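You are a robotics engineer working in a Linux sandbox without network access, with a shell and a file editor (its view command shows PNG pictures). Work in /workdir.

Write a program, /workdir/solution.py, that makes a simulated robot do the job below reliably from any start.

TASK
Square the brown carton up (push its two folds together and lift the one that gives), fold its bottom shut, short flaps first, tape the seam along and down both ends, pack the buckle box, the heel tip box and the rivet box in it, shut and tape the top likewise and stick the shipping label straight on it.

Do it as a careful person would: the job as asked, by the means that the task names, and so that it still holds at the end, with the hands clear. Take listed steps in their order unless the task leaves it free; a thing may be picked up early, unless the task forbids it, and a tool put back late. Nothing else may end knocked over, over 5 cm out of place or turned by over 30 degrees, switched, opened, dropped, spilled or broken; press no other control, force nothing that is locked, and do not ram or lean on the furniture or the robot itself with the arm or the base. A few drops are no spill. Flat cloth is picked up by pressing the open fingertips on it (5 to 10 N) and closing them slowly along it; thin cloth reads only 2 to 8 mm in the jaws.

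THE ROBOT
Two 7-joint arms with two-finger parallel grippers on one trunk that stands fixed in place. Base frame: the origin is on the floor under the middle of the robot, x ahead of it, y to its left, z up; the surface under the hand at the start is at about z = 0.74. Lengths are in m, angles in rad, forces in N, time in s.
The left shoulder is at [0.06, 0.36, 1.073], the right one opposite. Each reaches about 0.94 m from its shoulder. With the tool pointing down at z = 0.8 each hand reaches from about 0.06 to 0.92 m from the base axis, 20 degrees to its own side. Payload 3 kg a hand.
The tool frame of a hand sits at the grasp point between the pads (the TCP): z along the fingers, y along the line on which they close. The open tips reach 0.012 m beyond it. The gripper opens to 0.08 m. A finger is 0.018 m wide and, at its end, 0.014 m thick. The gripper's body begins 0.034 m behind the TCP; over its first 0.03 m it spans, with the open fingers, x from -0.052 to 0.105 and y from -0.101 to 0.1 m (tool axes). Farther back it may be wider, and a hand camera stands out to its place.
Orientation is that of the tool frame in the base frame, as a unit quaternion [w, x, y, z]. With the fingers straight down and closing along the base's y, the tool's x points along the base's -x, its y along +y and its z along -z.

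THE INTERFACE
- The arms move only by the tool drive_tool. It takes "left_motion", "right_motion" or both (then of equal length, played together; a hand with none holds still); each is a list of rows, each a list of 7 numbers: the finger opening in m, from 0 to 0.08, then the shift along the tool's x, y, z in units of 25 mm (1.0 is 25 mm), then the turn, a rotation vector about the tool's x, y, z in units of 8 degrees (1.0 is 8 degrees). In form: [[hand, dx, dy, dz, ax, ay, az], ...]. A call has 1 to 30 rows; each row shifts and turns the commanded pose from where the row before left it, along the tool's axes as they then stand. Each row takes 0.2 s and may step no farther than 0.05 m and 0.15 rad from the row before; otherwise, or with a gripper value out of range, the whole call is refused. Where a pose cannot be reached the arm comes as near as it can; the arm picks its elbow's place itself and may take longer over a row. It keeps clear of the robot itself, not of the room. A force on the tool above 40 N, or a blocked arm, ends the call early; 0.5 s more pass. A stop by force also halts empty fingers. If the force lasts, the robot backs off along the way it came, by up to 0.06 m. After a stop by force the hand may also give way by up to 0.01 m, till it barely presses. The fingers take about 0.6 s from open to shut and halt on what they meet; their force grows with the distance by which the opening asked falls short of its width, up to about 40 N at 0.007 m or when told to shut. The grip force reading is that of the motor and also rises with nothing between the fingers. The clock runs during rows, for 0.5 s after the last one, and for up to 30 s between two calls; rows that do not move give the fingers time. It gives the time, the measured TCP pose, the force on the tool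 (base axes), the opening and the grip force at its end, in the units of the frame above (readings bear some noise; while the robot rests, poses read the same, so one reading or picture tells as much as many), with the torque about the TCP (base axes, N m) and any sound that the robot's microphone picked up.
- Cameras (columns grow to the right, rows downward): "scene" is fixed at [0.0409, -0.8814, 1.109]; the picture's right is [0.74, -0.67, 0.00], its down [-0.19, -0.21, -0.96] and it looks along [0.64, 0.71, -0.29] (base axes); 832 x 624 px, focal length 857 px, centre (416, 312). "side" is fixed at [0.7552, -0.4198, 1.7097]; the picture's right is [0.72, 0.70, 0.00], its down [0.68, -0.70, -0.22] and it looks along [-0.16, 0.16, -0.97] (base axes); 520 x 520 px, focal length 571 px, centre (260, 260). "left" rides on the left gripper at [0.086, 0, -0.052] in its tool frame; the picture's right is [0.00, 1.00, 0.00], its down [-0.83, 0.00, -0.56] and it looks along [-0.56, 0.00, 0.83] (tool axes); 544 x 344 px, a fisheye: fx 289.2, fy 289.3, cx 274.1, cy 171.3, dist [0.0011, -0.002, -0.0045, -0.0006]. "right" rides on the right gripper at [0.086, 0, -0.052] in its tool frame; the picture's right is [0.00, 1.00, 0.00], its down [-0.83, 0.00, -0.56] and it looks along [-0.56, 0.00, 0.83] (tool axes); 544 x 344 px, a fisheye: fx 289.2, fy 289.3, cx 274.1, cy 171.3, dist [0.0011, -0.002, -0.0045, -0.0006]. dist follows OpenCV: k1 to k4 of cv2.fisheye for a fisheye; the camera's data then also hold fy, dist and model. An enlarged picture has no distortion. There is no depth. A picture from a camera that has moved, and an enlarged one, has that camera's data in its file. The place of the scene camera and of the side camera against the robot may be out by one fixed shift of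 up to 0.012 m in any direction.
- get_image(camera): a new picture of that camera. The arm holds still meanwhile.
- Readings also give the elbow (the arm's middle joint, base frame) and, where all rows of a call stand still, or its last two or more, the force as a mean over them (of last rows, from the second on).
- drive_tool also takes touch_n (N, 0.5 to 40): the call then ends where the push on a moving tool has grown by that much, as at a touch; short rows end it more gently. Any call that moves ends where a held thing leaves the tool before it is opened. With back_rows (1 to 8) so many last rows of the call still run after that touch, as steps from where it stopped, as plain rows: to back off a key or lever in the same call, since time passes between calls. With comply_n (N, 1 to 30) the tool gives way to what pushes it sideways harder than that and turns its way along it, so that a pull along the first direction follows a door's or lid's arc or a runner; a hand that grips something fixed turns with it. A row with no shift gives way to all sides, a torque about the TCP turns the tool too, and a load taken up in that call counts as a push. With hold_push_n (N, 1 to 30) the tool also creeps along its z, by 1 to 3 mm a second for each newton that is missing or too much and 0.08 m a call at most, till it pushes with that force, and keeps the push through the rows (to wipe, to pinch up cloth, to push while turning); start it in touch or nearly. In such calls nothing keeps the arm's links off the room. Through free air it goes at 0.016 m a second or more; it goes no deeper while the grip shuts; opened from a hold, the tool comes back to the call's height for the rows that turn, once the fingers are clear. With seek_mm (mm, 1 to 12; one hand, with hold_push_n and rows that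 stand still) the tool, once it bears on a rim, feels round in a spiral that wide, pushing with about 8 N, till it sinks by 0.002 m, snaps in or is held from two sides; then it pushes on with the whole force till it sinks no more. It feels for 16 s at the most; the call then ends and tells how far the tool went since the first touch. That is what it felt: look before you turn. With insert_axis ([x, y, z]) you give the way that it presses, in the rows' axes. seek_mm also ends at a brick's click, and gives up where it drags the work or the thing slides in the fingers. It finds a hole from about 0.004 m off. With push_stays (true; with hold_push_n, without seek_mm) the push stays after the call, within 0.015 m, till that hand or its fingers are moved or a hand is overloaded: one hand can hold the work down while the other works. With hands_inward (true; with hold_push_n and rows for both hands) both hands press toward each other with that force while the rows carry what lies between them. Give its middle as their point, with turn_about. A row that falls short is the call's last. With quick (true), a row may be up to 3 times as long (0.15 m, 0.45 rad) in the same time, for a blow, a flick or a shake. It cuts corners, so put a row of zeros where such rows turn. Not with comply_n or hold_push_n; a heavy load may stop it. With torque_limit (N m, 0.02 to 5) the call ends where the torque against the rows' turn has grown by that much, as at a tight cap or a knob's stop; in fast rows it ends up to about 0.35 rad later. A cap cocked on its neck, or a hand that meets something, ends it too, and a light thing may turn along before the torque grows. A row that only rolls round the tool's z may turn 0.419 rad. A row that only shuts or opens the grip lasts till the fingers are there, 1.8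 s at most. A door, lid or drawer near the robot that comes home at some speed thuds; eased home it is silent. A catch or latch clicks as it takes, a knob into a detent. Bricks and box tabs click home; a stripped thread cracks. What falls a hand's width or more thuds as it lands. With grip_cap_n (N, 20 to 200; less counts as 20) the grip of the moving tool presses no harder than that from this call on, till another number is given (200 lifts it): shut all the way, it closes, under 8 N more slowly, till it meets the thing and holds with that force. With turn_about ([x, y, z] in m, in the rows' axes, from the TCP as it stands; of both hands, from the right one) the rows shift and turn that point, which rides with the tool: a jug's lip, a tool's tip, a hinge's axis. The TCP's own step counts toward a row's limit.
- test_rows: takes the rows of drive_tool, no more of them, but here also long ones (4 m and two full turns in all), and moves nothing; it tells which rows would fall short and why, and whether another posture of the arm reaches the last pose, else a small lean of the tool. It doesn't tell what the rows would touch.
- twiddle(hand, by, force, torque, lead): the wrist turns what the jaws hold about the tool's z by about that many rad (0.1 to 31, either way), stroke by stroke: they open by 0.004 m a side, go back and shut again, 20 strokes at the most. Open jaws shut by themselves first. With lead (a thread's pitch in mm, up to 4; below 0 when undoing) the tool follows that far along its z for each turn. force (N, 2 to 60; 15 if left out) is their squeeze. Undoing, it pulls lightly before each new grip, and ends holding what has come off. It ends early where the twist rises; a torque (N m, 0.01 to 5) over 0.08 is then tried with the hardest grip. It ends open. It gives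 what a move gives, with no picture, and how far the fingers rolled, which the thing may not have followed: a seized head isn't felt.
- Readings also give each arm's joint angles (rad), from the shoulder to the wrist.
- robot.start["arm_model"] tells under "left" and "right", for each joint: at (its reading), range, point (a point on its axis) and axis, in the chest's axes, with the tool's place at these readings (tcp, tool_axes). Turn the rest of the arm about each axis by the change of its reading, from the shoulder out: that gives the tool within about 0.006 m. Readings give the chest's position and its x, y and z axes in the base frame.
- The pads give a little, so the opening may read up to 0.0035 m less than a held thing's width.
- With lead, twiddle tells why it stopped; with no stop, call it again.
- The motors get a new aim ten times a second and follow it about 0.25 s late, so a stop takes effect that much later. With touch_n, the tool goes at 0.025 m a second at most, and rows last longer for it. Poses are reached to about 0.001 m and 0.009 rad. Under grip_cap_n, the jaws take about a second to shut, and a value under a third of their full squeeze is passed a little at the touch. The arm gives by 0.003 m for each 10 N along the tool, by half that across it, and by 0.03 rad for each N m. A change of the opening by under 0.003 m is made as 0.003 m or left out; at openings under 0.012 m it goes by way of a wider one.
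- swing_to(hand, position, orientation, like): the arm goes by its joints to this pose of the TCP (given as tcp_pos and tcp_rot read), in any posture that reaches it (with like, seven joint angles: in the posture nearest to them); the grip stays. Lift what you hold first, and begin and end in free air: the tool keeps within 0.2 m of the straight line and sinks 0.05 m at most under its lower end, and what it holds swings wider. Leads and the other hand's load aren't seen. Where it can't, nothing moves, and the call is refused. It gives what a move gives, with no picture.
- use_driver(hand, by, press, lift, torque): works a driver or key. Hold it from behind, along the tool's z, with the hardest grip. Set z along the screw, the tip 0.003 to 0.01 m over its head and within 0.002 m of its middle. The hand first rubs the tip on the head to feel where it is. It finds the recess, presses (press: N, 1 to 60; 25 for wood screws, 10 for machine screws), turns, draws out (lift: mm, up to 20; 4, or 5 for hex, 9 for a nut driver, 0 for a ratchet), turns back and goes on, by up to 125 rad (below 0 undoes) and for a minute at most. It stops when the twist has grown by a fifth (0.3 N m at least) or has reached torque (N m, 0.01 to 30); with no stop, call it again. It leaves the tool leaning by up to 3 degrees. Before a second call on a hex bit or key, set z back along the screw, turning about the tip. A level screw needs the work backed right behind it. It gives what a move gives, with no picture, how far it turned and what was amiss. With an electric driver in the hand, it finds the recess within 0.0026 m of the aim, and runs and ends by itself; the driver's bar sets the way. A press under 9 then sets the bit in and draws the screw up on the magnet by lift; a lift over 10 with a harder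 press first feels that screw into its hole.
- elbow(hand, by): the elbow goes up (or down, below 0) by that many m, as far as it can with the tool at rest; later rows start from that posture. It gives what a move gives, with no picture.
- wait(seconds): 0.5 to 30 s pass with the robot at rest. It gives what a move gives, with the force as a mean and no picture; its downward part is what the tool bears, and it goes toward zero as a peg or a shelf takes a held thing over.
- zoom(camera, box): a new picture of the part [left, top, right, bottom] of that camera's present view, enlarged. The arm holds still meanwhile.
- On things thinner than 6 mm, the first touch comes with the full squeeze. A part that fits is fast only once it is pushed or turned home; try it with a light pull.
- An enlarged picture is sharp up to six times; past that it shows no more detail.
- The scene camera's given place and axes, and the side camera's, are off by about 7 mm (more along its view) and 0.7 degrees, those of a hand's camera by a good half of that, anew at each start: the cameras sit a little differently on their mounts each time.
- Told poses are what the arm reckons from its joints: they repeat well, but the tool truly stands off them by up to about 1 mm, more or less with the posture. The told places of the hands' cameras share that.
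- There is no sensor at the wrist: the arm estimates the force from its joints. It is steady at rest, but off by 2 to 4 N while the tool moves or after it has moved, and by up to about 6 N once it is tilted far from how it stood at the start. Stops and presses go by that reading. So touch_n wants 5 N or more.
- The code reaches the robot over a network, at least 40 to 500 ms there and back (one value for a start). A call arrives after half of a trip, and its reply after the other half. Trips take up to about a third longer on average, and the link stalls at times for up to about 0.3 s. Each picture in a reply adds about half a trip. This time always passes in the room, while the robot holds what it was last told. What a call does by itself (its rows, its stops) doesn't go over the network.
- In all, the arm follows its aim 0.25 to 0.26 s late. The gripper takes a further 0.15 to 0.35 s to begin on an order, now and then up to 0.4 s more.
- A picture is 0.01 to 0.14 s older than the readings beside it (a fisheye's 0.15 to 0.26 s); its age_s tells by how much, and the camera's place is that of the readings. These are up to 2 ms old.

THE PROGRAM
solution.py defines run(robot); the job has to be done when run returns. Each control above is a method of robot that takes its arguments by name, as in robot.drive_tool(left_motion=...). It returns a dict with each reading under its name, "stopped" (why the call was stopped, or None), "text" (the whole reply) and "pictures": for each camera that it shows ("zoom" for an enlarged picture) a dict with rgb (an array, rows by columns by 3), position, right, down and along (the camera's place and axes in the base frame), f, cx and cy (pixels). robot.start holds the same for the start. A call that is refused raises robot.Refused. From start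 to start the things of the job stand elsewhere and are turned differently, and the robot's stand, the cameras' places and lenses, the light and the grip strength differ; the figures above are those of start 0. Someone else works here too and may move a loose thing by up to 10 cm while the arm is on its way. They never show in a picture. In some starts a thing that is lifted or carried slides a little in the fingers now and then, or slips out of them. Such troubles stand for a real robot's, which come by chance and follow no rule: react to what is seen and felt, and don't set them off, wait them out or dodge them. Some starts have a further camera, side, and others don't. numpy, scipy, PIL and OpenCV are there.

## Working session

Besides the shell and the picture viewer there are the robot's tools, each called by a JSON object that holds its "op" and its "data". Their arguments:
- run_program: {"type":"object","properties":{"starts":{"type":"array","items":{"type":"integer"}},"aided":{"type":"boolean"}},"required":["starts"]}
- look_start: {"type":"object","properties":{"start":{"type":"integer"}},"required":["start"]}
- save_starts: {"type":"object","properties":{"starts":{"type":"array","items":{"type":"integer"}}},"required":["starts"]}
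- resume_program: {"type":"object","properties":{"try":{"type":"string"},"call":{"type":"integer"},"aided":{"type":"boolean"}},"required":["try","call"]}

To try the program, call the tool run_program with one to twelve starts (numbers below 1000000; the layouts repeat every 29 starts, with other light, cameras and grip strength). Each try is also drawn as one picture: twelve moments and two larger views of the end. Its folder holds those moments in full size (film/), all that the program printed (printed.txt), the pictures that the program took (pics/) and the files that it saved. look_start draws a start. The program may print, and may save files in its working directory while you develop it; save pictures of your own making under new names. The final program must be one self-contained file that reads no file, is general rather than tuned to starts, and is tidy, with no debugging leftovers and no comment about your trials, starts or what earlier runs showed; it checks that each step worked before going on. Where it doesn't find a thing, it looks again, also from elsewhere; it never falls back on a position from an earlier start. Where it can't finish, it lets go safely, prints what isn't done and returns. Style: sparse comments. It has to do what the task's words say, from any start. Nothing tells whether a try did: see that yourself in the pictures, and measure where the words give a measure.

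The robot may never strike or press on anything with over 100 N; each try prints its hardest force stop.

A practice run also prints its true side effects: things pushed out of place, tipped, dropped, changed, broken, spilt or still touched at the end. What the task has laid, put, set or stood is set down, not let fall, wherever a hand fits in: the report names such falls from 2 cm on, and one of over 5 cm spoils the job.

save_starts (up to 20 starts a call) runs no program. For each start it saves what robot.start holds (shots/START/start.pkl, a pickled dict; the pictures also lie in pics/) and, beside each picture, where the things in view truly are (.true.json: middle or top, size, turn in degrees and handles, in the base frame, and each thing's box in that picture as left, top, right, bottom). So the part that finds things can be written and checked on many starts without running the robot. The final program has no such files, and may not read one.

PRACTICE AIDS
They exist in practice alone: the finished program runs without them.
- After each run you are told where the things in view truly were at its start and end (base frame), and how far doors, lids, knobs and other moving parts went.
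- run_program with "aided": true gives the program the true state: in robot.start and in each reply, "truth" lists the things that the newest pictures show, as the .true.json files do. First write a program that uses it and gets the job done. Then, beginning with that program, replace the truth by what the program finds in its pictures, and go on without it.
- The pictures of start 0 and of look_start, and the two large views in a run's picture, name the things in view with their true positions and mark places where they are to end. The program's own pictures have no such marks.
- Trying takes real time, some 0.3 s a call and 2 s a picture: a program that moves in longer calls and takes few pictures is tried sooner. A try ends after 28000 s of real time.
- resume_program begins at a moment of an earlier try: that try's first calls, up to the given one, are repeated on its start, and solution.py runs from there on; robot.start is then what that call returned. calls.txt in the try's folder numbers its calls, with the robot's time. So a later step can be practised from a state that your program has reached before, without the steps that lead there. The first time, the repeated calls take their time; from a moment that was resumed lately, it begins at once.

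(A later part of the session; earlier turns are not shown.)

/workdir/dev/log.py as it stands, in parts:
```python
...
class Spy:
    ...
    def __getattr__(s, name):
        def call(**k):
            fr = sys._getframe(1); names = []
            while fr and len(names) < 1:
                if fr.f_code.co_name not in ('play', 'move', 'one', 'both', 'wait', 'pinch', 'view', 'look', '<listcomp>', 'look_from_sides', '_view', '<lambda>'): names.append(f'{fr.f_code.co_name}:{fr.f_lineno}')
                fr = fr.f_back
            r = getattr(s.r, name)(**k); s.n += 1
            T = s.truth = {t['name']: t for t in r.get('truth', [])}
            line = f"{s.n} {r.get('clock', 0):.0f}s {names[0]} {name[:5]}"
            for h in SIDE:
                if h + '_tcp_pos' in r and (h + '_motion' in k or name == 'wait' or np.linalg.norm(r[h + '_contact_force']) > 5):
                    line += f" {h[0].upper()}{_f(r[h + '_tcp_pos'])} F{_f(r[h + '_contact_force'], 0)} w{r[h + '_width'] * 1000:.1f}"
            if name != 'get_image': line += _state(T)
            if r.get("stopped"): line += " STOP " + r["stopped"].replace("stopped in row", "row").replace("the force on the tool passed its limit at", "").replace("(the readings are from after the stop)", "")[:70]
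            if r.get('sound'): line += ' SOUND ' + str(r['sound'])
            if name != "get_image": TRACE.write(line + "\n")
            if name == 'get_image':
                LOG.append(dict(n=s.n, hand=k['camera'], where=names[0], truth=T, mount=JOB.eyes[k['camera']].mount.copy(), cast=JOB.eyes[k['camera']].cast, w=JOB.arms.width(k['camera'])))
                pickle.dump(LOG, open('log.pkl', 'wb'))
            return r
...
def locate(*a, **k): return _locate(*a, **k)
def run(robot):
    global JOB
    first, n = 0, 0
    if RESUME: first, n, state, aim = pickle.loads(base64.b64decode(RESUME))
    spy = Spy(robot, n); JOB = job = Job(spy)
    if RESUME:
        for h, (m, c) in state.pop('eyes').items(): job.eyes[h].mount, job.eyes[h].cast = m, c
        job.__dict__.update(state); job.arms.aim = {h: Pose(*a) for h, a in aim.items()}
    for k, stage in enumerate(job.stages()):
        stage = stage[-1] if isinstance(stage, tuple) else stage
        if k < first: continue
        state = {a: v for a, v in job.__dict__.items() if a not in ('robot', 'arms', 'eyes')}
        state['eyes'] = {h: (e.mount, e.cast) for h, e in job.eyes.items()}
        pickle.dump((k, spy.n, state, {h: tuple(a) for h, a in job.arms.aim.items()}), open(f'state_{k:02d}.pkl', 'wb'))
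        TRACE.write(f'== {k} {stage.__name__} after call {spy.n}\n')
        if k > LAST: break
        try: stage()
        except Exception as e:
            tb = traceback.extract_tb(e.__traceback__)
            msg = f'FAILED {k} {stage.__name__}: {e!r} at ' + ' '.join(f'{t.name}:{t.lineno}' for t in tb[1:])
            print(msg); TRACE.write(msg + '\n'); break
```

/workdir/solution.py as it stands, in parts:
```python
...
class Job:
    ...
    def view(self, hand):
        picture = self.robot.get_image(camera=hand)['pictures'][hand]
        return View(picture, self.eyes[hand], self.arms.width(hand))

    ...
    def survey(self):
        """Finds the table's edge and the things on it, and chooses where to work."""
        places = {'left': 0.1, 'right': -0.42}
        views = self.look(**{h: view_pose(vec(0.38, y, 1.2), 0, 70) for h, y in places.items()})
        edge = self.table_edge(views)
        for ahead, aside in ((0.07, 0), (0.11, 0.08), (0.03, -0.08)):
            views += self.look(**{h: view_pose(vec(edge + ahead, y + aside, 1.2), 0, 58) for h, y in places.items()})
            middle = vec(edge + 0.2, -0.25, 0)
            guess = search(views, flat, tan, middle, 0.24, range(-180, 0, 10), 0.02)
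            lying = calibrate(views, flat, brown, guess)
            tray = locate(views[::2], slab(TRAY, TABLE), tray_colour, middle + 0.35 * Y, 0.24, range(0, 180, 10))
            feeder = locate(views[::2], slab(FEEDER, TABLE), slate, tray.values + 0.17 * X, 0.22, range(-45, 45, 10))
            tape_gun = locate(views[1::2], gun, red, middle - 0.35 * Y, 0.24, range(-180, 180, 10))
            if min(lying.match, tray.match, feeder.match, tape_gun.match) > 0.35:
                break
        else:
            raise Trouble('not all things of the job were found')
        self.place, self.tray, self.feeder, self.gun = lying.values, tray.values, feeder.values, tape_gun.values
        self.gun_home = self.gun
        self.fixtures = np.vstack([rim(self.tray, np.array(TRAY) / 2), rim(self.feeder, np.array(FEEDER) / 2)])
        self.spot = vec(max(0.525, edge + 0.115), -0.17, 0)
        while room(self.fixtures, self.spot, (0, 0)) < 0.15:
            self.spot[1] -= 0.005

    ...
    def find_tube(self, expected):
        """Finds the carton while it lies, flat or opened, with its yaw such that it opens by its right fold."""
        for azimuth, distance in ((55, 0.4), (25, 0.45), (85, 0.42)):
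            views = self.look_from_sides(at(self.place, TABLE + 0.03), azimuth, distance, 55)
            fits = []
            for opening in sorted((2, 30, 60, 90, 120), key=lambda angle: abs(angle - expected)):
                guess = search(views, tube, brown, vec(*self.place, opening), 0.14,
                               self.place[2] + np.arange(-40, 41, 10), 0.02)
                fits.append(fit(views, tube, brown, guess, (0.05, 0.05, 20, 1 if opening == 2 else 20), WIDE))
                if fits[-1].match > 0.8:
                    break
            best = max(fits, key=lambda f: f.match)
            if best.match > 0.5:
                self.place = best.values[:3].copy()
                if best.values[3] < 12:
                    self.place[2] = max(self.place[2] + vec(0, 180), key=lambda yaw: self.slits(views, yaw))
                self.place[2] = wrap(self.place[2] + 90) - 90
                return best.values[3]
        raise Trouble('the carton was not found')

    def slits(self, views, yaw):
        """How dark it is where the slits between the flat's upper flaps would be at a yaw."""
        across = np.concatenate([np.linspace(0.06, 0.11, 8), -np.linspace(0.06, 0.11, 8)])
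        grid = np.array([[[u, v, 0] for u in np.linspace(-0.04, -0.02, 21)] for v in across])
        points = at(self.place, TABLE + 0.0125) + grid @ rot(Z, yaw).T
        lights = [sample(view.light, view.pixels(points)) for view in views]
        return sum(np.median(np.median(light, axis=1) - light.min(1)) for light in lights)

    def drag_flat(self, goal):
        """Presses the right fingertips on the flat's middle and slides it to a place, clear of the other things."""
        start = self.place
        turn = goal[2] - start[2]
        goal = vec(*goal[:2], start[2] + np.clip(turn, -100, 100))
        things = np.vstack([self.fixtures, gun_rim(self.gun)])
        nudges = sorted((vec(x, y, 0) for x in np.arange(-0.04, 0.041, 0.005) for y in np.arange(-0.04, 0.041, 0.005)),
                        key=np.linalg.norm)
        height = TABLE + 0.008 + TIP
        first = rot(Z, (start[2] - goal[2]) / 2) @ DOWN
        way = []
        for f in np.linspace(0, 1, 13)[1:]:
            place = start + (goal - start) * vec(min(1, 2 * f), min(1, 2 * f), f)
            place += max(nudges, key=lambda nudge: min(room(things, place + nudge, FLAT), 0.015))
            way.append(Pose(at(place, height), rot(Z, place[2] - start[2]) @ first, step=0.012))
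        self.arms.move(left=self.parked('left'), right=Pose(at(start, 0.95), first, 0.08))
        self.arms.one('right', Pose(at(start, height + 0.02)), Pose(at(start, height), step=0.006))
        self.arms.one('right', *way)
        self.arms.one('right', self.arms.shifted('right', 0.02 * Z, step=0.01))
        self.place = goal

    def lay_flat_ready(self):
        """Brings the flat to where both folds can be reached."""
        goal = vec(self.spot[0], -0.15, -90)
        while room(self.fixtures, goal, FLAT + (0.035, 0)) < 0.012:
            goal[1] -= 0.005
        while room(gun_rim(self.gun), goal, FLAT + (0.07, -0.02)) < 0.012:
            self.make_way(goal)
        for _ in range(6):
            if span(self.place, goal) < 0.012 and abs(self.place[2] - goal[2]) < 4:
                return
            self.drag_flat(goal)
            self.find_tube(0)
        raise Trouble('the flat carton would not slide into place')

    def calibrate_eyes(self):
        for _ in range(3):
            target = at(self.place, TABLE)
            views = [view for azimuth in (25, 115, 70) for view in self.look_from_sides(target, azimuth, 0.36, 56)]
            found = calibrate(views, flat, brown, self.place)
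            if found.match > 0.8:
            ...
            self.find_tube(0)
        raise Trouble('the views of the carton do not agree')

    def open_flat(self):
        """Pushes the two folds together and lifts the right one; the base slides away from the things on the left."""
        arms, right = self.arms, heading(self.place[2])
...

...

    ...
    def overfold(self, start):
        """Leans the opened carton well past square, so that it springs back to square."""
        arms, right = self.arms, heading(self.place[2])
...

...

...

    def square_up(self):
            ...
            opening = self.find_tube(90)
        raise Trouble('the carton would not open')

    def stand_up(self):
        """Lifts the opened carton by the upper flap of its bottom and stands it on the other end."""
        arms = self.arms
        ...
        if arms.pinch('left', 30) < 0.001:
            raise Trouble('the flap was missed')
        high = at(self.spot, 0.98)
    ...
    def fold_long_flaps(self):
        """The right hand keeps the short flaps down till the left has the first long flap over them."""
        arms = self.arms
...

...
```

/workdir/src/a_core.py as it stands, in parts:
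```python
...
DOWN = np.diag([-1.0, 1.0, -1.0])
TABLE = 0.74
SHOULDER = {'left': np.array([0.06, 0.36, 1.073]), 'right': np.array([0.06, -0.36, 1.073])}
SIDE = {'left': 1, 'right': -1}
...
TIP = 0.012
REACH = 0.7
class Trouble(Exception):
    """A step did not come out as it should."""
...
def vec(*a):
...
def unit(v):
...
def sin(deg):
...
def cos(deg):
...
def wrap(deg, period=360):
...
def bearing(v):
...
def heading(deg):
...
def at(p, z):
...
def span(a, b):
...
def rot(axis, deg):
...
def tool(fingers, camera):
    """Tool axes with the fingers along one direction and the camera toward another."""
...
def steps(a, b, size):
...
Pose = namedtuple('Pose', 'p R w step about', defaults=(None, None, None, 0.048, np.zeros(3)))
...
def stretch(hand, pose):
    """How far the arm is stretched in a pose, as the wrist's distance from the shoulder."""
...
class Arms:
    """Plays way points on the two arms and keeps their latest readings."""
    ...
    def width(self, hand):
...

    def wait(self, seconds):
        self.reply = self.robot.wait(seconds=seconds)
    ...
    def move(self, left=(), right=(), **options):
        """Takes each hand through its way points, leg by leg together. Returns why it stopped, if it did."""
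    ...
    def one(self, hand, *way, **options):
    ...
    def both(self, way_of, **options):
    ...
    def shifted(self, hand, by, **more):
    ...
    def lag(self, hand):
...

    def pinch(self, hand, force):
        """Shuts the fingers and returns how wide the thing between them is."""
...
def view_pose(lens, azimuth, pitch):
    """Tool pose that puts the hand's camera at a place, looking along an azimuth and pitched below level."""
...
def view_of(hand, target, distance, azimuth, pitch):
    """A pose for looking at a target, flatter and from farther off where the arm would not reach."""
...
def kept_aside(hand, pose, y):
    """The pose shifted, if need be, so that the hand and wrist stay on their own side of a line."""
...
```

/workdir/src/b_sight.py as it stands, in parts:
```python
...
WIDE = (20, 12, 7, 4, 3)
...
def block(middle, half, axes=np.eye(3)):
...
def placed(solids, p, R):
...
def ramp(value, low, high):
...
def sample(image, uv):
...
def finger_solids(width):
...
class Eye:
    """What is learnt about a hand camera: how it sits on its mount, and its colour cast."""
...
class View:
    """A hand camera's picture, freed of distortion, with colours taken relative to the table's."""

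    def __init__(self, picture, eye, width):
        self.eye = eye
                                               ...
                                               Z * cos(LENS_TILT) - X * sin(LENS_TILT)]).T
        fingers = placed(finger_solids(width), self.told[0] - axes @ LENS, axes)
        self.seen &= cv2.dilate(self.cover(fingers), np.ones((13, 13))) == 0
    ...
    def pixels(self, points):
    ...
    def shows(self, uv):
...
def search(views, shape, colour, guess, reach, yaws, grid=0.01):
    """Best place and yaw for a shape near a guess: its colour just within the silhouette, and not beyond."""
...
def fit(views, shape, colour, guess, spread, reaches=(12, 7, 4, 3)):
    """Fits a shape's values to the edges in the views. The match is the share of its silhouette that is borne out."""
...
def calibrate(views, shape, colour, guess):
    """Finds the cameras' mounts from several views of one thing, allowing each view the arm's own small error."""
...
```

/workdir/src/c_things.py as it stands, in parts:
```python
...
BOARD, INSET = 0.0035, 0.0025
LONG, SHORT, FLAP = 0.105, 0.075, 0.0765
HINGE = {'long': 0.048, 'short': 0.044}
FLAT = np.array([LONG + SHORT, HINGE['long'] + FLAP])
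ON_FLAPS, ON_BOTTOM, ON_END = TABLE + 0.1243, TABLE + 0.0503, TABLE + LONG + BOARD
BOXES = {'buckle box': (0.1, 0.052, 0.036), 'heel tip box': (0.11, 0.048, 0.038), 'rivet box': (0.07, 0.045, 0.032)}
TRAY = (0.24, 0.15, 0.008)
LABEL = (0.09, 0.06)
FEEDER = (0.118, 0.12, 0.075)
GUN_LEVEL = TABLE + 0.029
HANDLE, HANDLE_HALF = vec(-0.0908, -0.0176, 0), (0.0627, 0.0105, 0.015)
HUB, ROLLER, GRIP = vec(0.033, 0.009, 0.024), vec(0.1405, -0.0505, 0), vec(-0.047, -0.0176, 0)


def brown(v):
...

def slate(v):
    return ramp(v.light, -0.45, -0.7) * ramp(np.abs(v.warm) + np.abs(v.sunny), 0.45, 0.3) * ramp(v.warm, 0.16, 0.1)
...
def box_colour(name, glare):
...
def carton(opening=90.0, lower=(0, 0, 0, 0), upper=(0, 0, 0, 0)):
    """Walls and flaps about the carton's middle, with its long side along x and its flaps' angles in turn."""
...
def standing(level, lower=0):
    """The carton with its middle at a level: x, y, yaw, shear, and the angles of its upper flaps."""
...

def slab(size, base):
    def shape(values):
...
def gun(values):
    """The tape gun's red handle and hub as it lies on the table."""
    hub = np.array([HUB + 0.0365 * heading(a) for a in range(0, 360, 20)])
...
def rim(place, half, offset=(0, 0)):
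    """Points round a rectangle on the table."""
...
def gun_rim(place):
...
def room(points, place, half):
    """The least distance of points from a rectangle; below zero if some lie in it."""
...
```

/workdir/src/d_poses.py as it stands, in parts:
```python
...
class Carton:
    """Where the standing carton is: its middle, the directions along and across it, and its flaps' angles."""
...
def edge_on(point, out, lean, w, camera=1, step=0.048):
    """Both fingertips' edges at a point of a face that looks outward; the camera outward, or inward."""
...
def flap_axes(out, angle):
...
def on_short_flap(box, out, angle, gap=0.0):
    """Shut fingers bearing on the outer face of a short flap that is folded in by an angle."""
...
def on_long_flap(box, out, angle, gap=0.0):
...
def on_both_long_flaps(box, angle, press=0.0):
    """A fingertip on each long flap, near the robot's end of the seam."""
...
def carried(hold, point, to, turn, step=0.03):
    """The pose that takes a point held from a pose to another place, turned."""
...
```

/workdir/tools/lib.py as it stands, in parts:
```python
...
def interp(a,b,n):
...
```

```bash
cd /workdir
python3 - <<'E'
import re
p='src/a_core.py'; s=open(p).read()
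s=s.replace('''    def wait(self, seconds):''','''    def torque(self, hand):
        return np.array(self.reply[hand + '_ft_torque'])

    def wait(self, seconds):''')
s=s.replace('''    def pinch(self, hand, force):''','''    def bear(self, force, **ways):
        """Pushes each hand on along its way, by a few millimetres at the most, till it bears with a force."""
        for _ in range(4):
            missing = force + np.mean([self.force(hand) @ way for hand, way in ways.items()])
            if missing < 1.5:
                return
            self.move(**{hand: self.shifted(hand, way * min(0.0004 * missing, 0.003)) for hand, way in ways.items()})
        raise Trouble('the carton is not where it was seen')

    def pinch(self, hand, force):''')
open(p,'w').write(s)

p='src/b_sight.py'; s=open(p).read()
s=s.replace('''    def __init__(self, picture, eye, width):''','''    def __init__(self, picture, eye, width, held=()):''')
s=s.replace("placed(finger_solids(width), self.told[0]","placed([*finger_solids(width), *held], self.told[0]")
open(p,'w').write(s)

p='src/c_things.py'; s=open(p).read()
s=s.replace('''def slab(size, base):''','''def on_end(values):
    """The carton with its bottom shut, standing on a short wall: x, y and the direction that its bottom faces."""
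    return placed(carton(upper=[90] * 4), at(values, ON_END), rot(Z, values[2]) @ rot(Y, 90))


def slab(size, base):''')
s=s.replace("LABEL = (0.09, 0.06)\n","LABEL, LABEL_LEVEL = (0.09, 0.06, 0.0004), TABLE + 0.075\n")
s=s.replace('''def slate(v):''','''def tape(v):
    return ramp(v.sunny, 0.5, 0.7)


def slate(v):''')
open(p,'w').write(s)

p='src/d_poses.py'; s=open(p).read()
s=s.rstrip('\n')+'''


def on_long_wall(box, hand, point, roll, gap):
    """A level hand with both fingertips on a long wall, across from a point within the carton."""
    out = box.across * SIDE[hand]
    return Pose(point + out * (SHORT + BOARD + TIP + gap), rot(box.across, roll) @ tool(-out, Z), 0.04)


def gun_grip(place):
    return Pose(at(place, GUN_LEVEL) + rot(Z, place[2]) @ GRIP, rot(Z, place[2]) @ DOWN, 0.06)


def roller_on(box, point, tilt, normal=Z, force=0.0, step=0.005):
    """The gun with its handle tilted up from the seam and its roller pushed on a point, allowing for its give."""
    nose = box.along * cos(tilt) - Z * sin(tilt)
    axes = np.column_stack([nose, np.cross(nose, box.across), -box.across])
    arm = axes @ (ROLLER - GRIP)
    give = 0.00185 * normal - 0.0015 * unit(arm) * (unit(arm) @ normal)
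    return Pose(point + normal * ROLLER_RADIUS - give * force - arm, axes @ DOWN, None, step, DOWN @ (ROLLER - GRIP))


def label_grip(tip, ahead, pitch, w=None, step=0.048):
    R = tool(ahead * cos(pitch) - Z * sin(pitch), np.cross(Z, ahead))
    return Pose(tip - R[:, 2] * TIP, R, w, step)


'''
open(p,'w').write(s)
p='src/c_things.py'; s=open(p).read()
s=s.replace("vec(-0.047, -0.0176, 0)\n","vec(-0.047, -0.0176, 0)\nROLLER_RADIUS, ROLLER_PUSH, TAB = 0.012, 5.2, 0.05\n")
open(p,'w').write(s)
E
cat > src/e_job.py <<'E'
# ---------------------------------------------------------------- the job

class Job:
    def __init__(self, robot):
        self.robot = robot
        self.arms = Arms(robot)
        self.eyes = {hand: Eye() for hand in SIDE}
        self.level, self.lower, self.flaps = ON_FLAPS, 0, (0, 0)
        self.gun_home = None
        self.has_gun = False

    # ---- looking

    def view(self, hand, held=()):
        picture = self.robot.get_image(camera=hand)['pictures'][hand]
        return View(picture, self.eyes[hand], self.arms.width(hand), held)

    def look(self, **poses):
        self.arms.move(**{hand: [pose._replace(w=0.08), Pose()] for hand, pose in poses.items()})
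        return [self.view(hand) for hand in poses]

    def look_from_sides(self, target, azimuth=70, distance=0.35, pitch=50, hands=SIDE):
        self.rise(max(0.96, target[2] + 0.16), *hands)
        return self.look(**{h: kept_aside(h, view_of(h, target, distance, -SIDE[h] * azimuth, pitch), target[1])
                            for h in hands})

    def rise(self, height, *hands):
        low = [h for h in hands or SIDE if self.arms.aim[h].p[2] < height - 0.01]
        if low:
            self.arms.move(**{h: Pose(at(self.arms.aim[h].p, height)) for h in low})

    def parked(self, hand, aside=0.33):
        return Pose(vec(0.47, max(self.place[1], -0.25) + aside * SIDE[hand], 1.08), rot(Z, -45 * SIDE[hand]) @ DOWN)

    def survey(self):
        """Finds the table's edge and the things on it."""
        places = {'left': 0.1, 'right': -0.42}
        views = self.look(**{h: view_pose(vec(0.38, y, 1.2), 0, 70) for h, y in places.items()})
        self.edge = self.table_edge(views)
        for ahead, aside in ((0.07, 0), (0.11, 0.08), (0.03, -0.08)):
            views += self.look(**{h: view_pose(vec(self.edge + ahead, y + aside, 1.2), 0, 58) for h, y in places.items()})
            middle = vec(self.edge + 0.2, -0.25, 0)
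            guess = search(views, flat, tan, middle, 0.24, range(-180, 0, 10), 0.02)
            lying = calibrate(views, flat, brown, guess)
            tray = locate(views[::2], slab(TRAY, TABLE), tray_colour, middle + 0.35 * Y, 0.24, range(0, 180, 10))
            feeder = locate(views[::2], slab(FEEDER, TABLE), slate, tray.values + 0.17 * X, 0.22, range(-45, 45, 10))
            tape_gun = locate(views[1::2], gun, red, middle - 0.35 * Y, 0.24, range(-180, 180, 10))
            if min(lying.match, tray.match, feeder.match, tape_gun.match) > 0.35:
                break
        else:
            raise Trouble('not all things of the job were found')
        self.place, self.tray, self.feeder, self.gun = lying.values, tray.values, feeder.values, tape_gun.values
        self.fixtures = np.vstack([rim(self.tray, np.array(TRAY) / 2), rim(self.feeder, (0.075, 0.06), (-0.015, 0))])

    @staticmethod
    def table_edge(views):
        xs = np.arange(0.2, 0.6, 0.002)
        found = []
        for view in views:
            for y in view.place()[0][1] + np.arange(-0.2, 0.2, 0.01):
                uv = view.pixels(np.column_stack([xs, xs * 0 + y, xs * 0 + TABLE]))
                lit = (sample(view.light, uv) > -0.45) & view.shows(uv)
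                lit = np.convolve(lit, np.ones(5), 'same') > 4.5
                if lit.any():
                    found.append(xs[np.argmax(lit) - 2])
        return np.median(found)

    def spot(self, deep, wide, overhang=0.0):
        """The place best reached by both arms that has this much free room to the front and to the sides."""
        place = vec(max(0.525, self.edge + deep - overhang), -0.17, 0)
        while room(self.fixtures, place, (deep, wide)) < 0:
            place[1] -= 0.005
        return place

    # ---- taking and leaving things

    def find(self, name, hand, near, shape, colour, yaws):
        """Seeks a loose thing with one hand's camera, from several sides if need be."""
        self.rise(0.98, hand)
        for azimuth, distance, reach in ((0, 0.33, 0.16), (-40, 0.38, 0.22), (40, 0.38, 0.22), (0, 0.48, 0.36)):
            azimuth += bearing(at(near, 0) - SHOULDER[hand]) / 2
            views = self.look(**{hand: view_of(hand, at(near, TABLE + 0.03), distance, azimuth, 62)})
            found = locate(views, shape, colour, near, reach, yaws)
            if found.match > 0.55:
                return found.values
        raise Trouble(f'the {name} was not found')

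    def pick(self, name, hand, near, shape, colour, yaws, grip_of, force, width):
        """Looks at a thing from just above till it is seen to lie there, grips it, and returns where it lay."""
        arms = self.arms
        place = self.find(name, hand, near, shape, colour, yaws)
        for _ in range(6):
            grip = grip_of(place)
            found = fit(self.look(**{hand: grip._replace(p=grip.p + Z * 0.13)}), shape, colour, place, (0.02, 0.02, 10), WIDE)
            if found.match < 0.55:
                place = self.find(name, hand, place, shape, colour, yaws)
                continue
            place, grip = found.values, grip_of(found.values)
            arms.one(hand, grip._replace(p=grip.p + Z * 0.03))
            if not arms.one(hand, grip._replace(step=0.005), touch_n=9) and abs(arms.pinch(hand, force) - width) < 0.005:
                return place
            arms.one(hand, Pose(w=0.08))
            self.rise(0.9, hand)
        raise Trouble(f'the {name} could not be gripped')

    def take_gun(self):
        self.gun = self.pick('tape gun', 'right', self.gun, gun, red, range(-180, 180, 10), gun_grip, 200, 0.022)
        self.has_gun = True
        if self.gun_home is None:
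            self.gun_home = self.gun
        self.arms.one('right', self.arms.shifted('right', Z * 0.03, step=0.008))

    def put_gun(self, place, height):
        arms = self.arms
        grip = gun_grip(place)._replace(w=None)
        arms.one('right', grip._replace(p=grip.p + Z * height, step=0.03), Pose(grip.p + Z * 0.02, step=0.025))
        arms.one('right', grip._replace(step=0.004), touch_n=12)
        arms.one('right', Pose(w=0.06))
        self.gun, self.has_gun = place, False
        self.rise(0.98, 'right')

E
cat > src/f_square.py <<'E'
    # ---- squaring up

    def find_tube(self, expected):
        """Finds the carton while it lies, flat or opened, with its yaw such that it opens by its right fold."""
        for azimuth, distance in ((55, 0.4), (25, 0.45), (85, 0.42)):
            views = self.look_from_sides(at(self.place, TABLE + 0.03), azimuth, distance, 55)
            fits = []
            for opening in sorted((2, 30, 60, 90), key=lambda angle: abs(angle - expected)):
                guess = search(views, tube, brown, vec(*self.place, opening), 0.14,
                               self.place[2] + np.arange(-40, 41, 10), 0.02)
                fits.append(fit(views, tube, brown, guess, (0.05, 0.05, 20, 1 if opening == 2 else 20), WIDE))
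                if fits[-1].match > 0.8:
                    break
            best = max(fits, key=lambda f: f.match)
            if best.match > 0.5:
                self.place = best.values[:3].copy()
                if best.values[3] < 12:
                    self.place[2] = max(self.place[2] + vec(0, 180), key=lambda yaw: self.slits(views, yaw))
                self.place[2] = wrap(self.place[2] + 90) - 90
                return best.values[3]
        raise Trouble('the carton was not found')

    def slits(self, views, yaw):
        """How dark it is where the slits between the flat's upper flaps would be at a yaw."""
        across = np.concatenate([np.linspace(0.06, 0.11, 8), -np.linspace(0.06, 0.11, 8)])
        grid = np.array([[[u, v, 0] for u in np.linspace(-0.04, -0.02, 21)] for v in across])
        points = at(self.place, TABLE + 0.0125) + grid @ rot(Z, yaw).T
        lights = [sample(view.light, view.pixels(points)) for view in views]
        return sum(np.median(np.median(light, axis=1) - light.min(1)) for light in lights)

    def drag_flat(self, goal):
        """Presses the right fingertips on the flat's middle and slides it to a place, clear of the other things."""
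        start = self.place
        goal = vec(*goal[:2], start[2] + np.clip(goal[2] - start[2], -100, 100))
        things = np.vstack([self.fixtures, gun_rim(self.gun)])
        nudges = sorted((vec(x, y, 0) for x in np.arange(-0.04, 0.041, 0.005) for y in np.arange(-0.04, 0.041, 0.005)),
                        key=np.linalg.norm)
        height = TABLE + 0.008 + TIP
        first = rot(Z, (start[2] - goal[2]) / 2) @ DOWN
        way = []
        for f in np.linspace(0, 1, 13)[1:]:
            place = start + (goal - start) * vec(min(1, 2 * f), min(1, 2 * f), f)
            place += max(nudges, key=lambda nudge: min(room(things, place + nudge, FLAT), 0.011))
            way.append(Pose(at(place, height), rot(Z, place[2] - start[2]) @ first, step=0.012))
        self.arms.move(left=self.parked('left'), right=Pose(at(start, 0.95), first, 0.08))
        self.arms.one('right', Pose(at(start, height + 0.02)), Pose(at(start, height), step=0.006))
        self.arms.one('right', *way, Pose(way[-1].p + Z * 0.02, step=0.01))
        self.place = goal

    def lay_flat_ready(self):
        """Brings the flat to where both folds can be reached, moving the gun aside if it is in the way."""
        goal = self.spot(FLAT[1] + 0.012, FLAT[0] + 0.047, 0.02) - 90 * Z
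        aside = self.gun.copy()
        while room(gun_rim(aside), goal, FLAT + (0.09, -0.01)) < 0:
            aside[1] -= 0.01
        if span(aside, self.gun) > 0:
            self.take_gun()
            self.put_gun(aside - Y * 0.01, 0.03)
            self.find_tube(0)
        for _ in range(6):
            if span(self.place, goal) < 0.012 and abs(self.place[2] - goal[2]) < 4:
                return
            self.drag_flat(goal)
            self.find_tube(0)
        raise Trouble('the flat carton would not slide into place')

    def calibrate_eyes(self):
        for _ in range(3):
            target = at(self.place, TABLE)
            views = [view for azimuth in (25, 115, 70) for view in self.look_from_sides(target, azimuth, 0.36, 56)]
            found = calibrate(views, flat, brown, self.place)
            if found.match > 0.8:
                self.place = found.values
                return
            self.find_tube(0)
        raise Trouble('the views of the carton do not agree')

    def open_tube(self, start):
        """Pushes the two folds together and lifts the right one; the base slides away from the things on the left."""
        arms, right = self.arms, heading(self.place[2])
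        left_fold = at(self.place, TABLE) - right * (LONG + SHORT * cos(start))

        def folds(angle, push, lift=0.0, step=0.005):
            base = left_fold + right * 1.6 * SHORT * (cos(start) - cos(angle))
            lean = np.clip(angle - 45, 5, 33)
            upper = base + right * 2 * (LONG + SHORT * cos(angle)) + Z * (BOARD + 2 * SHORT * sin(angle) + lift)
            return {'left': edge_on(base + right * push + Z * (0.0014 + 0.018 * sin(lean)), -right, lean, 0.04, 1, step),
                    'right': edge_on(upper - right * push, right, 15, 0.04, -1, step)}

        apart = folds(start, -0.008, 0 if start < 12 else -0.002)
        arms.both(lambda h: [apart[h]._replace(p=apart[h].p + Z * up, step=step)
                             for up, step in ((0.2, 0.048), (0.02, 0.048), (0, 0.006), (0, 0.006))])
        sag = {hand: arms.lag(hand)[2] * Z for hand in SIDE}

        def follow(pairs):
            arms.both(lambda h: [pair[h]._replace(p=pair[h].p + sag[h]) for pair in pairs])

        if start < 12:
            follow([folds(start, push, lift, 0.002) for push, lift in ((-0.004, 0), (0.007, 0.001), (0.012, 0.004), (0.013, 0.01))]
                   + [folds(12, 0.01), folds(20, 0.007)])
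            if (arms.force('right') - arms.force('left')) @ right / 2 < 5:
                raise Trouble('the folds were missed')
        else:
            follow([folds(start, 0.003, -0.002, 0.003)])
        follow([folds(angle, np.interp(angle, (30, 60), (0.005, 0.003)), np.interp(angle, (65, 80), (0, -0.005)))
                for angle in steps(max(start, 20), max(start, 79) + 1, 10)])
        arms.bear(16, right=-Z)
        self.place[:2] = (left_fold + right * (1.6 * SHORT * (cos(start) - cos(80)) + LONG + 0.002))[:2]
        self.overfold()

    def overfold(self):
        """Leans the opened carton well past square, so that it springs back to square."""
        arms, right = self.arms, heading(self.place[2])
        base = at(self.place, TABLE + BOARD) + right * LONG

        def at_fold(angle, press):
            return edge_on(base + (2 * SHORT - press) * (right * cos(angle) + Z * sin(angle)), right, 15, 0.04, -1, 0.008)

        press = (at_fold(80, 0).p - arms.aim['right'].p)[2]
        arms.move(left=[arms.shifted('left', Z * 0.01 - right * 0.012, step=0.005), arms.shifted('left', Z * 0.2 - right * 0.1)],
                  right=[at_fold(84, press), at_fold(90, press)])
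        arms.one('right', *(at_fold(a, np.interp(a, (100, 130), (press, 0.001))) for a in steps(90, 133, 7)))
        arms.wait(8)
        arms.one('right', *(at_fold(a, -0.004) for a in (120, 105, 90, 75)))
        arms.one('right', arms.shifted('right', Z * 0.05 + right * 0.03))

    def square_up(self):
        opening = self.find_tube(0)
        calibrated = False
        for _ in range(5):
            if opening > 80:
                return
            if opening < 12:
                self.lay_flat_ready()
                if not calibrated:
                    self.calibrate_eyes()
                    calibrated = True
            self.attempt(self.open_tube, 2 if opening < 12 else opening)
            opening = self.find_tube(90)
        raise Trouble('the carton would not open')

    # ---- turning the carton

    def push_tube(self, by):
        arms, right = self.arms, heading(self.place[2])
        wall = at(self.place, TABLE + 0.13) + right * (LONG + BOARD)
        arms.move(left=self.parked('left'), right=edge_on(wall + right * 0.025 + Z * 0.1, right, 10, 0.06))
        arms.one('right', edge_on(wall + right * 0.025, right, 10, 0.06), edge_on(wall - right * by, right, 10, 0.06, step=0.012))
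        arms.one('right', arms.shifted('right', right * 0.02))
        self.place[:2] -= right[:2] * by

    def upend(self, hold, middle, turns, goal):
        """Pinches a flap of the lying carton with the left hand, lifts it, turns it and stands it at a goal."""
        arms, back = self.arms, hold.R[:, 2] * -0.04
        arms.move(left=Pose(hold.p + back + Y * 0.15 + Z * 0.13, tool(-back, Z), 0.04), right=self.parked('right', 0.4))
        arms.one('left', hold._replace(p=hold.p + back + Z * 0.09), Pose(hold.p + back), hold._replace(step=0.012))
        if arms.pinch('left', 30) < 0.001:
            raise Trouble('the flap was missed')
        high = max(goal[2] + 0.09, 0.93)
        arms.one('left', carried(hold, middle, at(middle, high), np.eye(3), 0.015),
                 *(carried(hold, middle, at(goal, high), turn) for turn in turns),
                 carried(hold, middle, goal + Z * 0.012, turns[-1], 0.02))
        self.place = vec(*goal[:2], 90)
        arms.one('left', carried(hold, middle, goal - Z * 0.002, turns[-1], 0.004), touch_n=8)
        arms.one('left', Pose(w=0.03))

    def stand_up(self):
        """Lifts the opened carton by the upper flap of its bottom and stands it on the other end."""
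        goal = at(self.spot(0.09, 0.125), ON_FLAPS)
        opening = self.find_tube(90)
        if self.place[1] < goal[1] - 0.05:
            self.push_tube(goal[1] - 0.02 - self.place[1])
            opening = self.find_tube(90)
        right, ahead = heading(self.place[2]), heading(self.place[2] + 90)
        middle = at(self.place, TABLE + BOARD + SHORT * sin(opening))
        hold = Pose(middle - ahead * 0.1 + right * SHORT * cos(opening) + Z * (SHORT * sin(opening) + BOARD / 2),
                    tool(ahead, right), 0.04)
        upright = tool(-Z, Y) @ hold.R.T
        self.upend(hold, middle, [rot(Z, -90) @ upright, upright], goal)

    def tip_onto_end(self, box):
        """Clamps the carton between both hands and stands it on its far short wall, its open top to the robot."""
        arms = self.arms
        start = box.point(-0.065, 0, 0.02)
        goal = at(self.spot(0.13, 0.1, 0.04), ON_END + 0.065) + box.along * 0.02

        def clamp(point, roll, gap, step=0.048):
            return lambda hand: on_long_wall(box, hand, point, roll, gap)._replace(step=step)

        arms.both(clamp(start + Z * 0.14, -45, 0.06))
        arms.both(lambda hand: [clamp(start + Z * 0.05, -45, 0.025)(hand), clamp(start, -45, 0.025)(hand),
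                                clamp(start, -45, -0.002, 0.005)(hand)])
        arms.bear(9, **{hand: -box.across * side for hand, side in SIDE.items()})
        gap = (arms.aim['left'].p - arms.aim['right'].p) @ box.across / 2 - (SHORT + BOARD + TIP)
        arms.both(lambda hand: [clamp(start + Z * 0.02, -45, gap, 0.006)(hand), clamp(at(start, 0.96), -45, gap, 0.015)(hand),
                                clamp(at(goal, 0.98), 45, gap, 0.008)(hand), clamp(goal + Z * 0.012, 45, gap, 0.015)(hand),
                                clamp(goal, 45, gap, 0.004)(hand), clamp(goal, 45, 0.025, 0.006)(hand),
                                clamp(goal + Z * 0.12, 45, 0.06)(hand)])
        self.place = vec(*(goal - box.along * 0.02)[:2], box.yaw)

    def stand_upright(self):
        views = self.look_from_sides(at(self.place, ON_END), 70, 0.4, 45)
        self.place = locate(views, on_end, brown, self.place, 0.12, self.place[2] + np.arange(-30, 31, 10), 0.02).values
        middle, ahead = at(self.place, ON_END), heading(self.place[2])
        hold = Pose(middle - ahead * 0.096 + Z * (LONG + BOARD / 2), tool(ahead, np.cross(Z, ahead)), 0.04)
        self.upend(hold, middle, [DOWN @ hold.R.T], at(self.spot(0.13, 0.195, 0.04), ON_BOTTOM))

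    def turn_over(self):
        self.tip_onto_end(self.find_carton())
        self.stand_upright()
        self.level, self.lower, self.flaps = ON_BOTTOM, 90, (0, 0)

E
cat > src/g_shut.py <<'E'
    # ---- folding

    def fit_carton(self, views):
        """Fits the standing carton, first as it should be, then anywhere near and with its flaps at other stages."""
        shape = standing(self.level, self.lower)
        spread = (0.05, 0.05, 20, 2, 10, 10, 10, 10)
        fits = [fit(views, shape, brown, vec(*self.place, 90, *self.flaps * 2), spread, WIDE)]
        for flaps in (self.flaps, (0, 0), (0, 65), (40, 85), (90, 90)):
            if max(f.match for f in fits) > 0.75:
                break
            guess = search(views, shape, brown, vec(*self.place, 90, *flaps * 2), 0.14, np.arange(-45, 135, 10), 0.02)
            fits.append(fit(views, shape, brown, guess, spread, WIDE))
        return max(fits, key=lambda f: f.match)

    def find_carton(self, hands=SIDE):
        for azimuth, distance in ((70, 0.36), (35, 0.42), (100, 0.4)):
            self.views = self.look_from_sides(at(self.place, self.level + 0.02), azimuth, distance, hands=hands)
            found = self.fit_carton(self.views)
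            if found.match > 0.6:
                self.place = found.values[:3]
                return Carton(found.values, self.level)
        raise Trouble('the carton was not found')

    def turn_carton(self, box, goal):
        """Slides the carton to a place and turns it on the way, by one of its long flaps."""
        arms = self.arms
        out, angle = -box.across, box.long_flaps[0]
        hold = Pose(box.hinge('long', out) + Z * 0.053 - out * 0.03 * sin(angle), tool(-Z, -box.along), 0.03 + 0.05 * abs(sin(angle)))
        arms.move(left=self.parked('left'), right=hold._replace(p=hold.p + Z * 0.09))
        arms.one('right', hold._replace(step=0.02))
        if arms.pinch('right', 200) < 0.001:
            raise Trouble('the flap was missed')
        turn = goal[2] - box.yaw
        way = [(box.middle, 0), (goal, turn)]
        if abs(turn) > 30:
            roomy = self.spot(0.14, 0.14, 0.03)
            way[1:1] = [(roomy, turn * 0.3), (roomy, turn * 0.7)]
        arms.one('right', *(carried(hold, box.middle, at(place, self.level + 0.002), rot(Z, by), 0.007) for place, by in way))
        arms.one('right', Pose(w=0.03))
        self.place = goal

    def fold_short_flaps(self, box):
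        """Both hands fold the short flaps well past level, so that they spring back less."""
        arms = self.arms
        outs = {hand: box.along * side for hand, side in SIDE.items()}

        def way(hand, angles):
            return [on_short_flap(box, outs[hand], angle) for angle in angles]

        def near(hand):
            pose = on_short_flap(box, outs[hand], 0, 0.04)
            return [pose._replace(p=pose.p + Z * 0.08), on_short_flap(box, outs[hand], 0, 0.015)]

        arms.both(near)
        arms.both(lambda hand: way(hand, steps(-10, 115, 4.3)))
        self.flaps = (0, 65)
        arms.wait(8)
        arms.both(lambda hand: way(hand, steps(115, 50, 6)))
        arms.both(lambda hand: arms.shifted(hand, Z * 0.08 + outs[hand] * 0.1))

    def fold_long_flaps(self, box):
        """The right hand keeps the short flaps down till the left has the first long flap over them."""
        arms = self.arms
        along, across = box.along, box.across
        hinge = box.hinge('long', across)
        hold = Pose(hinge + Z * 0.055 - along * 0.097, tool(along, Z), 0.03)
        press = Pose(box.point(0, -0.04, HINGE['short'] + 0.011), tool(-Z, -across), 0.08)

        def rolled(angle):
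            return carried(hold, hinge, hinge, rot(along, angle), 0.004)

        arms.move(left=[hold._replace(p=hold.p - along * 0.04 + across * 0.05 + Z * 0.12), Pose(hold.p - along * 0.04)],
                  right=press._replace(p=press.p + Z * 0.13))
        arms.one('right', Pose(press.p + Z * 0.045), press._replace(step=0.006))
        arms.one('left', hold._replace(step=0.01))
        if arms.pinch('left', 40) < 0.001:
            raise Trouble('the flap was missed')
        arms.one('left', rolled(40))
        arms.one('right', Pose(press.p + Z * 0.04, step=0.01), Pose(press.p + Z * 0.13))
        arms.one('left', rolled(68))
        near = on_long_flap(box, -across, 0, 0.04)
        arms.one('right', near._replace(p=near.p + Z * 0.08), on_long_flap(box, -across, 0, 0.015),
                 *(on_long_flap(box, -across, angle) for angle in steps(-10, 90, 3)))
        self.flaps = (40, 85)
        arms.wait(3)
        arms.one('right', *(on_long_flap(box, -across, angle) for angle in steps(90, 40, 5)))
        arms.one('right', arms.shifted('right', Z * 0.1 - across * 0.15))
        arms.one('left', rolled(40), Pose(w=0.025), Pose(), Pose())
        arms.one('left', arms.shifted('left', flap_axes(across, 40)[0] * 0.04 - along * 0.01, step=0.01))
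        arms.one('left', arms.shifted('left', Z * 0.1))

    def fold_flaps(self):
        """Does whatever the carton still needs till its long flaps lean over the short ones."""
        for _ in range(10):
            box = self.find_carton()
            if min(box.long_flaps) > 28:
                return box
            if min(box.short_flaps) > 45:
                step, goal = self.fold_long_flaps, self.spot(0.2, 0.095, 0.085)
                ready = span(self.place, goal) < 0.025
            else:
                step, goal = self.fold_short_flaps, self.spot(0.09, 0.125) + 90 * Z
                ready = span(self.place, goal) < 0.1
            if ready and abs(box.yaw - goal[2]) < 8:
                self.attempt(step, box)
            else:
                self.attempt(self.turn_carton, box, goal)
        raise Trouble('the flaps would not fold')

    # ---- taping

    def hold_shut(self, box):
        arms = self.arms
        first = on_both_long_flaps(box, 30)
        arms.move(left=first._replace(p=first.p + Z * 0.1), right=self.parked('right'))
        arms.one('left', first._replace(p=first.p + Z * 0.02), *(on_both_long_flaps(box, a) for a in steps(30, 90, 5)),
                 on_both_long_flaps(box, 90, 0.006)._replace(step=0.003))
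        arms.bear(12, left=-Z)

    def roller(self):
        p, R = self.arms.pose('right')
        return p + R @ DOWN @ (ROLLER - GRIP)

    def roll_onto_wall(self, box, point, tilt, normal):
        """Pushes the roller on an end wall till the wrist's torque tells the taping force; returns where the wall is."""
        arms = self.arms
        free = arms.torque('right')
        lever = np.cross(self.roller() - arms.pose('right')[0], normal)
        point = point + normal * 0.003
        for _ in range(8):
            arms.one('right', roller_on(box, point, tilt, normal, ROLLER_PUSH, 0.004))
            missing = ROLLER_PUSH - (arms.torque('right') - free) @ lever / (lever @ lever)
            if abs(missing) < 0.5:
                return point
            point = point - normal * 0.0015 * min(missing, 2.5)
        raise Trouble('the roller did not meet the carton')

    def tape_seam(self, box):
        """Rolls the tape up the far end, along the seam and down the near end, and tips the gun to cut it."""
        arms, along, across = self.arms, box.along, box.across
        top = HINGE['long'] + BOARD / 2
        far = box.point(LONG + BOARD, 0, top)
        clear = far + along * 0.012 - Z * TAB
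        self.rise(1.0, 'right')
        arms.one('right', *(roller_on(box, point, 92, along, step=0.03)
                            for point in (clear + Z * 0.1 - across * 0.15, clear + Z * 0.1, clear)), Pose())
        sag = clear + along * ROLLER_RADIUS - self.roller()
        far = self.roll_onto_wall(box, far + sag - Z * TAB, 92, along) + Z * TAB
        arms.one('right', *(roller_on(box, far, 92, along * cos(a) + Z * sin(a), force)
                            for a, force in ((0, ROLLER_PUSH), (30, ROLLER_PUSH), (60, 6), (90, 9))),
                 roller_on(box, far - along * 0.02, 96, Z, 10))
        far[2] = (self.roller() + sag)[2] - ROLLER_RADIUS
        near = far - along * 2 * (LONG + BOARD)
        arms.one('right', roller_on(box, far - along * 0.065, 100, Z, 8))
        arms.one('left', arms.shifted('left', Z * 0.03, step=0.01), arms.shifted('left', Z * 0.08 + across * 0.2))
        arms.one('right', roller_on(box, near + along * 0.09, 75, Z, 8), roller_on(box, near + along * 0.022, 42, Z, 6.5))
        press = Pose(box.point(0.055, 0.05, top + 0.011), tool(-Z * cos(20) - across * sin(20), across), 0.05)
        arms.one('left', press._replace(p=press.p + Z * 0.05 + across * 0.12), Pose(press.p + Z * 0.02), press._replace(step=0.005))
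        arms.bear(12, left=-Z)
        arms.one('right', roller_on(box, near, 42, Z, 6.5), roller_on(box, near, 42, unit(Z - along), 1),
                 roller_on(box, near - along * 0.003, 42, -along), roller_on(box, near - along * 0.003 - Z * 0.007, 42, -along))
        near = self.roll_onto_wall(box, near - Z * 0.007, 42, -along) + Z * 0.007
        end = near - Z * TAB
        arms.one('right', roller_on(box, end, 42, -along, ROLLER_PUSH), roller_on(box, end, 62, -along, 3.5, 0.003), Pose())
        self.flaps = (90, 90)
        arms.one('right', roller_on(box, end - along * 0.022, 62, -along, step=0.008),
                 roller_on(box, end - along * 0.022 + Z * 0.015 - across * 0.15, 62, -along, step=0.02))
        arms.one('left', arms.shifted('left', Z * 0.03, step=0.01), arms.shifted('left', Z * 0.11 + across * 0.12))
        arms.one('right', roller_on(box, far - along * 0.16 + Z * 0.02 - across * 0.25, 62, step=0.025))

    def tape_shut(self):
        box = self.fold_flaps()
        self.hold_shut(box)
        self.take_gun()
        self.tape_seam(box)
        self.put_gun(self.gun_home, 0.2)
        self.find_carton()
        self.look_from_sides(at(self.place, self.level), 30, 0.3, 40)
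        self.look_from_sides(at(self.place, self.level), 120, 0.3, 45)

E
cat > src/h_pack.py <<'E'
    # ---- packing

    def box_shape(self, size):
        def shape(values):
            on_tray = room(np.array([values[:2]]), self.tray, np.array(TRAY[:2]) / 2) < 0
            return slab(size, TABLE + TRAY[2] * on_tray)(values)
        return shape

    def box_grip(self, hand, size, place):
        """Grips a box across its top, the camera on the side that suits the wrist, leaning clear of the feeder."""
        middle = bearing(at(place, 0) - SHOULDER[hand]) - 20 * SIDE[hand]
        R = rot(Z, middle + wrap(place[2] - middle, 180)) @ DOWN
        p = at(place, self.box_shape(size)(place)[0][:, 2].max() - 0.003)
        if room(rim(self.feeder, (0.075, 0.06), (-0.015, 0)), vec(*place[:2], place[2]), (0.021, 0.102)) < 0.012:
            toward = R[:, 1] * np.sign(R[:, 1] @ (at(self.feeder, 0) - p))
            R, p = rot(np.cross(toward, Z), 7) @ R, at(p, max(p[2], LABEL_LEVEL - 0.035))
        return Pose(p, R, min(size[1] + 0.03, 0.08))

    def release_pose(self, hand, box, offset):
        """As low in the carton as the hand goes between the flaps, leaning toward the shoulder where reach asks it."""
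        for lean in range(0, 31, 3):
            R = rot(box.across, lean * SIDE[hand]) @ tool(-Z, box.across)
            pose = Pose(box.point(offset, 0, HINGE['long'] + FLAP - 0.029 + 0.075 * sin(lean)), R)
            if stretch(hand, pose._replace(p=pose.p + Z * 0.09)) < REACH:
                break
        return pose

    def put_in(self, name, offset):
        arms, size = self.arms, BOXES[name]
        hand = 'left' if self.place[1] > -0.25 else 'right'
        idle = 'right' if hand == 'left' else 'left'
        self.rise(1.0)
        arms.one(idle, self.parked(idle, 0.4 if idle == 'right' else 0.7))
        self.pick(name, hand, self.tray, self.box_shape(size), box_colour(name, 0.7), range(0, 180, 10),
                  lambda place: self.box_grip(hand, size, place), 20, size[1])
        arms.one(hand, arms.shifted(hand, Z * 0.03, step=0.01), Pose(at(arms.aim[hand].p, 0.99), step=0.03))
        box = Carton(vec(*self.place, 90, 0, 0, 0, 0), self.level)
        low = self.release_pose(hand, box, offset)
        arms.one(hand, low._replace(p=low.p + Z * 0.1, step=0.03), Pose())
        found = self.fit_carton([self.view(hand, [block(Z * size[2] / 2, np.array(size) / 2 + 0.008)])])
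        arms.one(hand, low._replace(step=0.015))
        arms.one(hand, Pose(w=arms.width(hand) + 0.008))
        arms.one(hand, Pose(low.p + Z * 0.1))

    def pack(self):
        self.find_carton()
        for name, offset in zip(BOXES, (0.0, 0.056, -0.056)):
            self.put_in(name, offset)
            self.look(**{h: view_of(h, at(self.place, TABLE), 0.36, 0, 85) for h in SIDE if span(self.arms.aim[h].p, self.place) < 0.1})

    # ---- labelling

    def find_label(self):
        shape = slab(LABEL, LABEL_LEVEL)
        near = self.feeder - heading(self.feeder[2]) * 0.038
        self.rise(0.98, 'left')
        for azimuth, distance in ((0, 0.22), (-25, 0.26), (25, 0.26)):
            views = self.look(left=view_of('left', at(near, LABEL_LEVEL), distance, near[2] + azimuth, 50))
            found = locate(views, shape, paper, near, 0.04, near[2] + np.arange(-15, 16, 5), 0.005)
            if found.match > 0.5:
                return found.values
        return None

    def take_label(self, place):
        arms, ahead = self.arms, heading(place[2])
        tip = at(place, LABEL_LEVEL) - ahead * (LABEL[0] / 2 - 0.01)
        arms.one('left', label_grip(tip - ahead * 0.04 + Z * 0.1, ahead, 40, 0.03), label_grip(tip - ahead * 0.04, ahead, 40),
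                 label_grip(tip, ahead, 40, step=0.008))
        arms.pinch('left', 20)
        arms.one('left', label_grip(tip - ahead * 0.01 + Z * 0.02, ahead, 40, step=0.005),
                 label_grip(tip - ahead * 0.05 + Z * 0.15, ahead, 40, step=0.015))

    def lay_label(self, box):
        """Sets the label's free end on the left long flap, lowers the rest along it and presses it down."""
        arms, along = self.arms, box.along
        end = box.point(LABEL[0] / 2, 0.039, HINGE['long'] + BOARD / 2)

        def held(angle, up=0.0, step=0.004):
            tip = end + (LABEL[0] - 0.011) * (Z * sin(angle) - along * cos(angle)) + Z * up
            return label_grip(tip, along, np.interp(angle, (10, 46), (52, 40)), step=step)

        arms.one('left', held(46, 0.06, 0.025), held(46, 0.006, 0.01), held(46, -0.001, 0.002), *map(held, steps(46, 10, 3)))
        arms.one('left', Pose(w=0.012))
        arms.one('left', arms.shifted('left', Z * 0.012 - along * 0.025, step=0.004), arms.shifted('left', Z * 0.07 - along * 0.05))
        middle = end - along * LABEL[0] / 2
        R = tool(-Z * cos(15) - box.across * sin(15), box.across)
        for opening in (0.025, 0.06):
            arms.one('left', Pose(middle + Z * 0.04, R, opening), Pose(middle + Z * 0.0125, step=0.006))
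            arms.bear(9, left=-Z)
            arms.one('left', Pose(middle + Z * 0.04, step=0.01))

    def stick_label(self):
        self.arms.one('right', self.parked('right'))
        place = self.find_label()
        self.take_label(place)
        self.lay_label(self.find_carton(['right']))
        self.find_carton()

    # ---- going through it

    def attempt(self, step, *arguments):
        """Runs a step whose outcome is looked at next; if it goes wrong, the hands let go first."""
        try:
            step(*arguments)
        except Trouble as trouble:
            print('once more:', trouble)
            self.let_go()

    def let_go(self):
        arms = self.arms
        arms.both(lambda hand: Pose(w=min(arms.width(hand) + 0.02, 0.08)))
        self.rise(1.05)

    def stages(self):
        return [self.survey, self.square_up, self.stand_up, self.fold_flaps, self.tape_shut, self.turn_over, self.pack,
                self.fold_flaps, self.tape_shut, self.stick_label]


E
python3 - <<'E'
p='/workdir/dev/log.py'; s=open(p).read()
s=s.replace("if a not in ('robot', 'arms', 'eyes')","if a not in ('robot', 'arms', 'eyes', 'views')")
s=s.replace("'look_from_sides', '_view', '<lambda>')","'look_from_sides', '_view', '<lambda>', 'follow', '<dictcomp>')")
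s=s.replace('''w{r[h + '_width'] * 1000:.1f}"''','''w{r[h + '_width'] * 1000:.1f}" + (f" T{r['right_ft_torque'][1]:.2f}" if h == 'right' and JOB.has_gun else '')''')
open(p,'w').write(s)
E
./build.sh 4; python3 -m pyflakes solution.py 2>/dev/null | head
```

```text
(no output)
```

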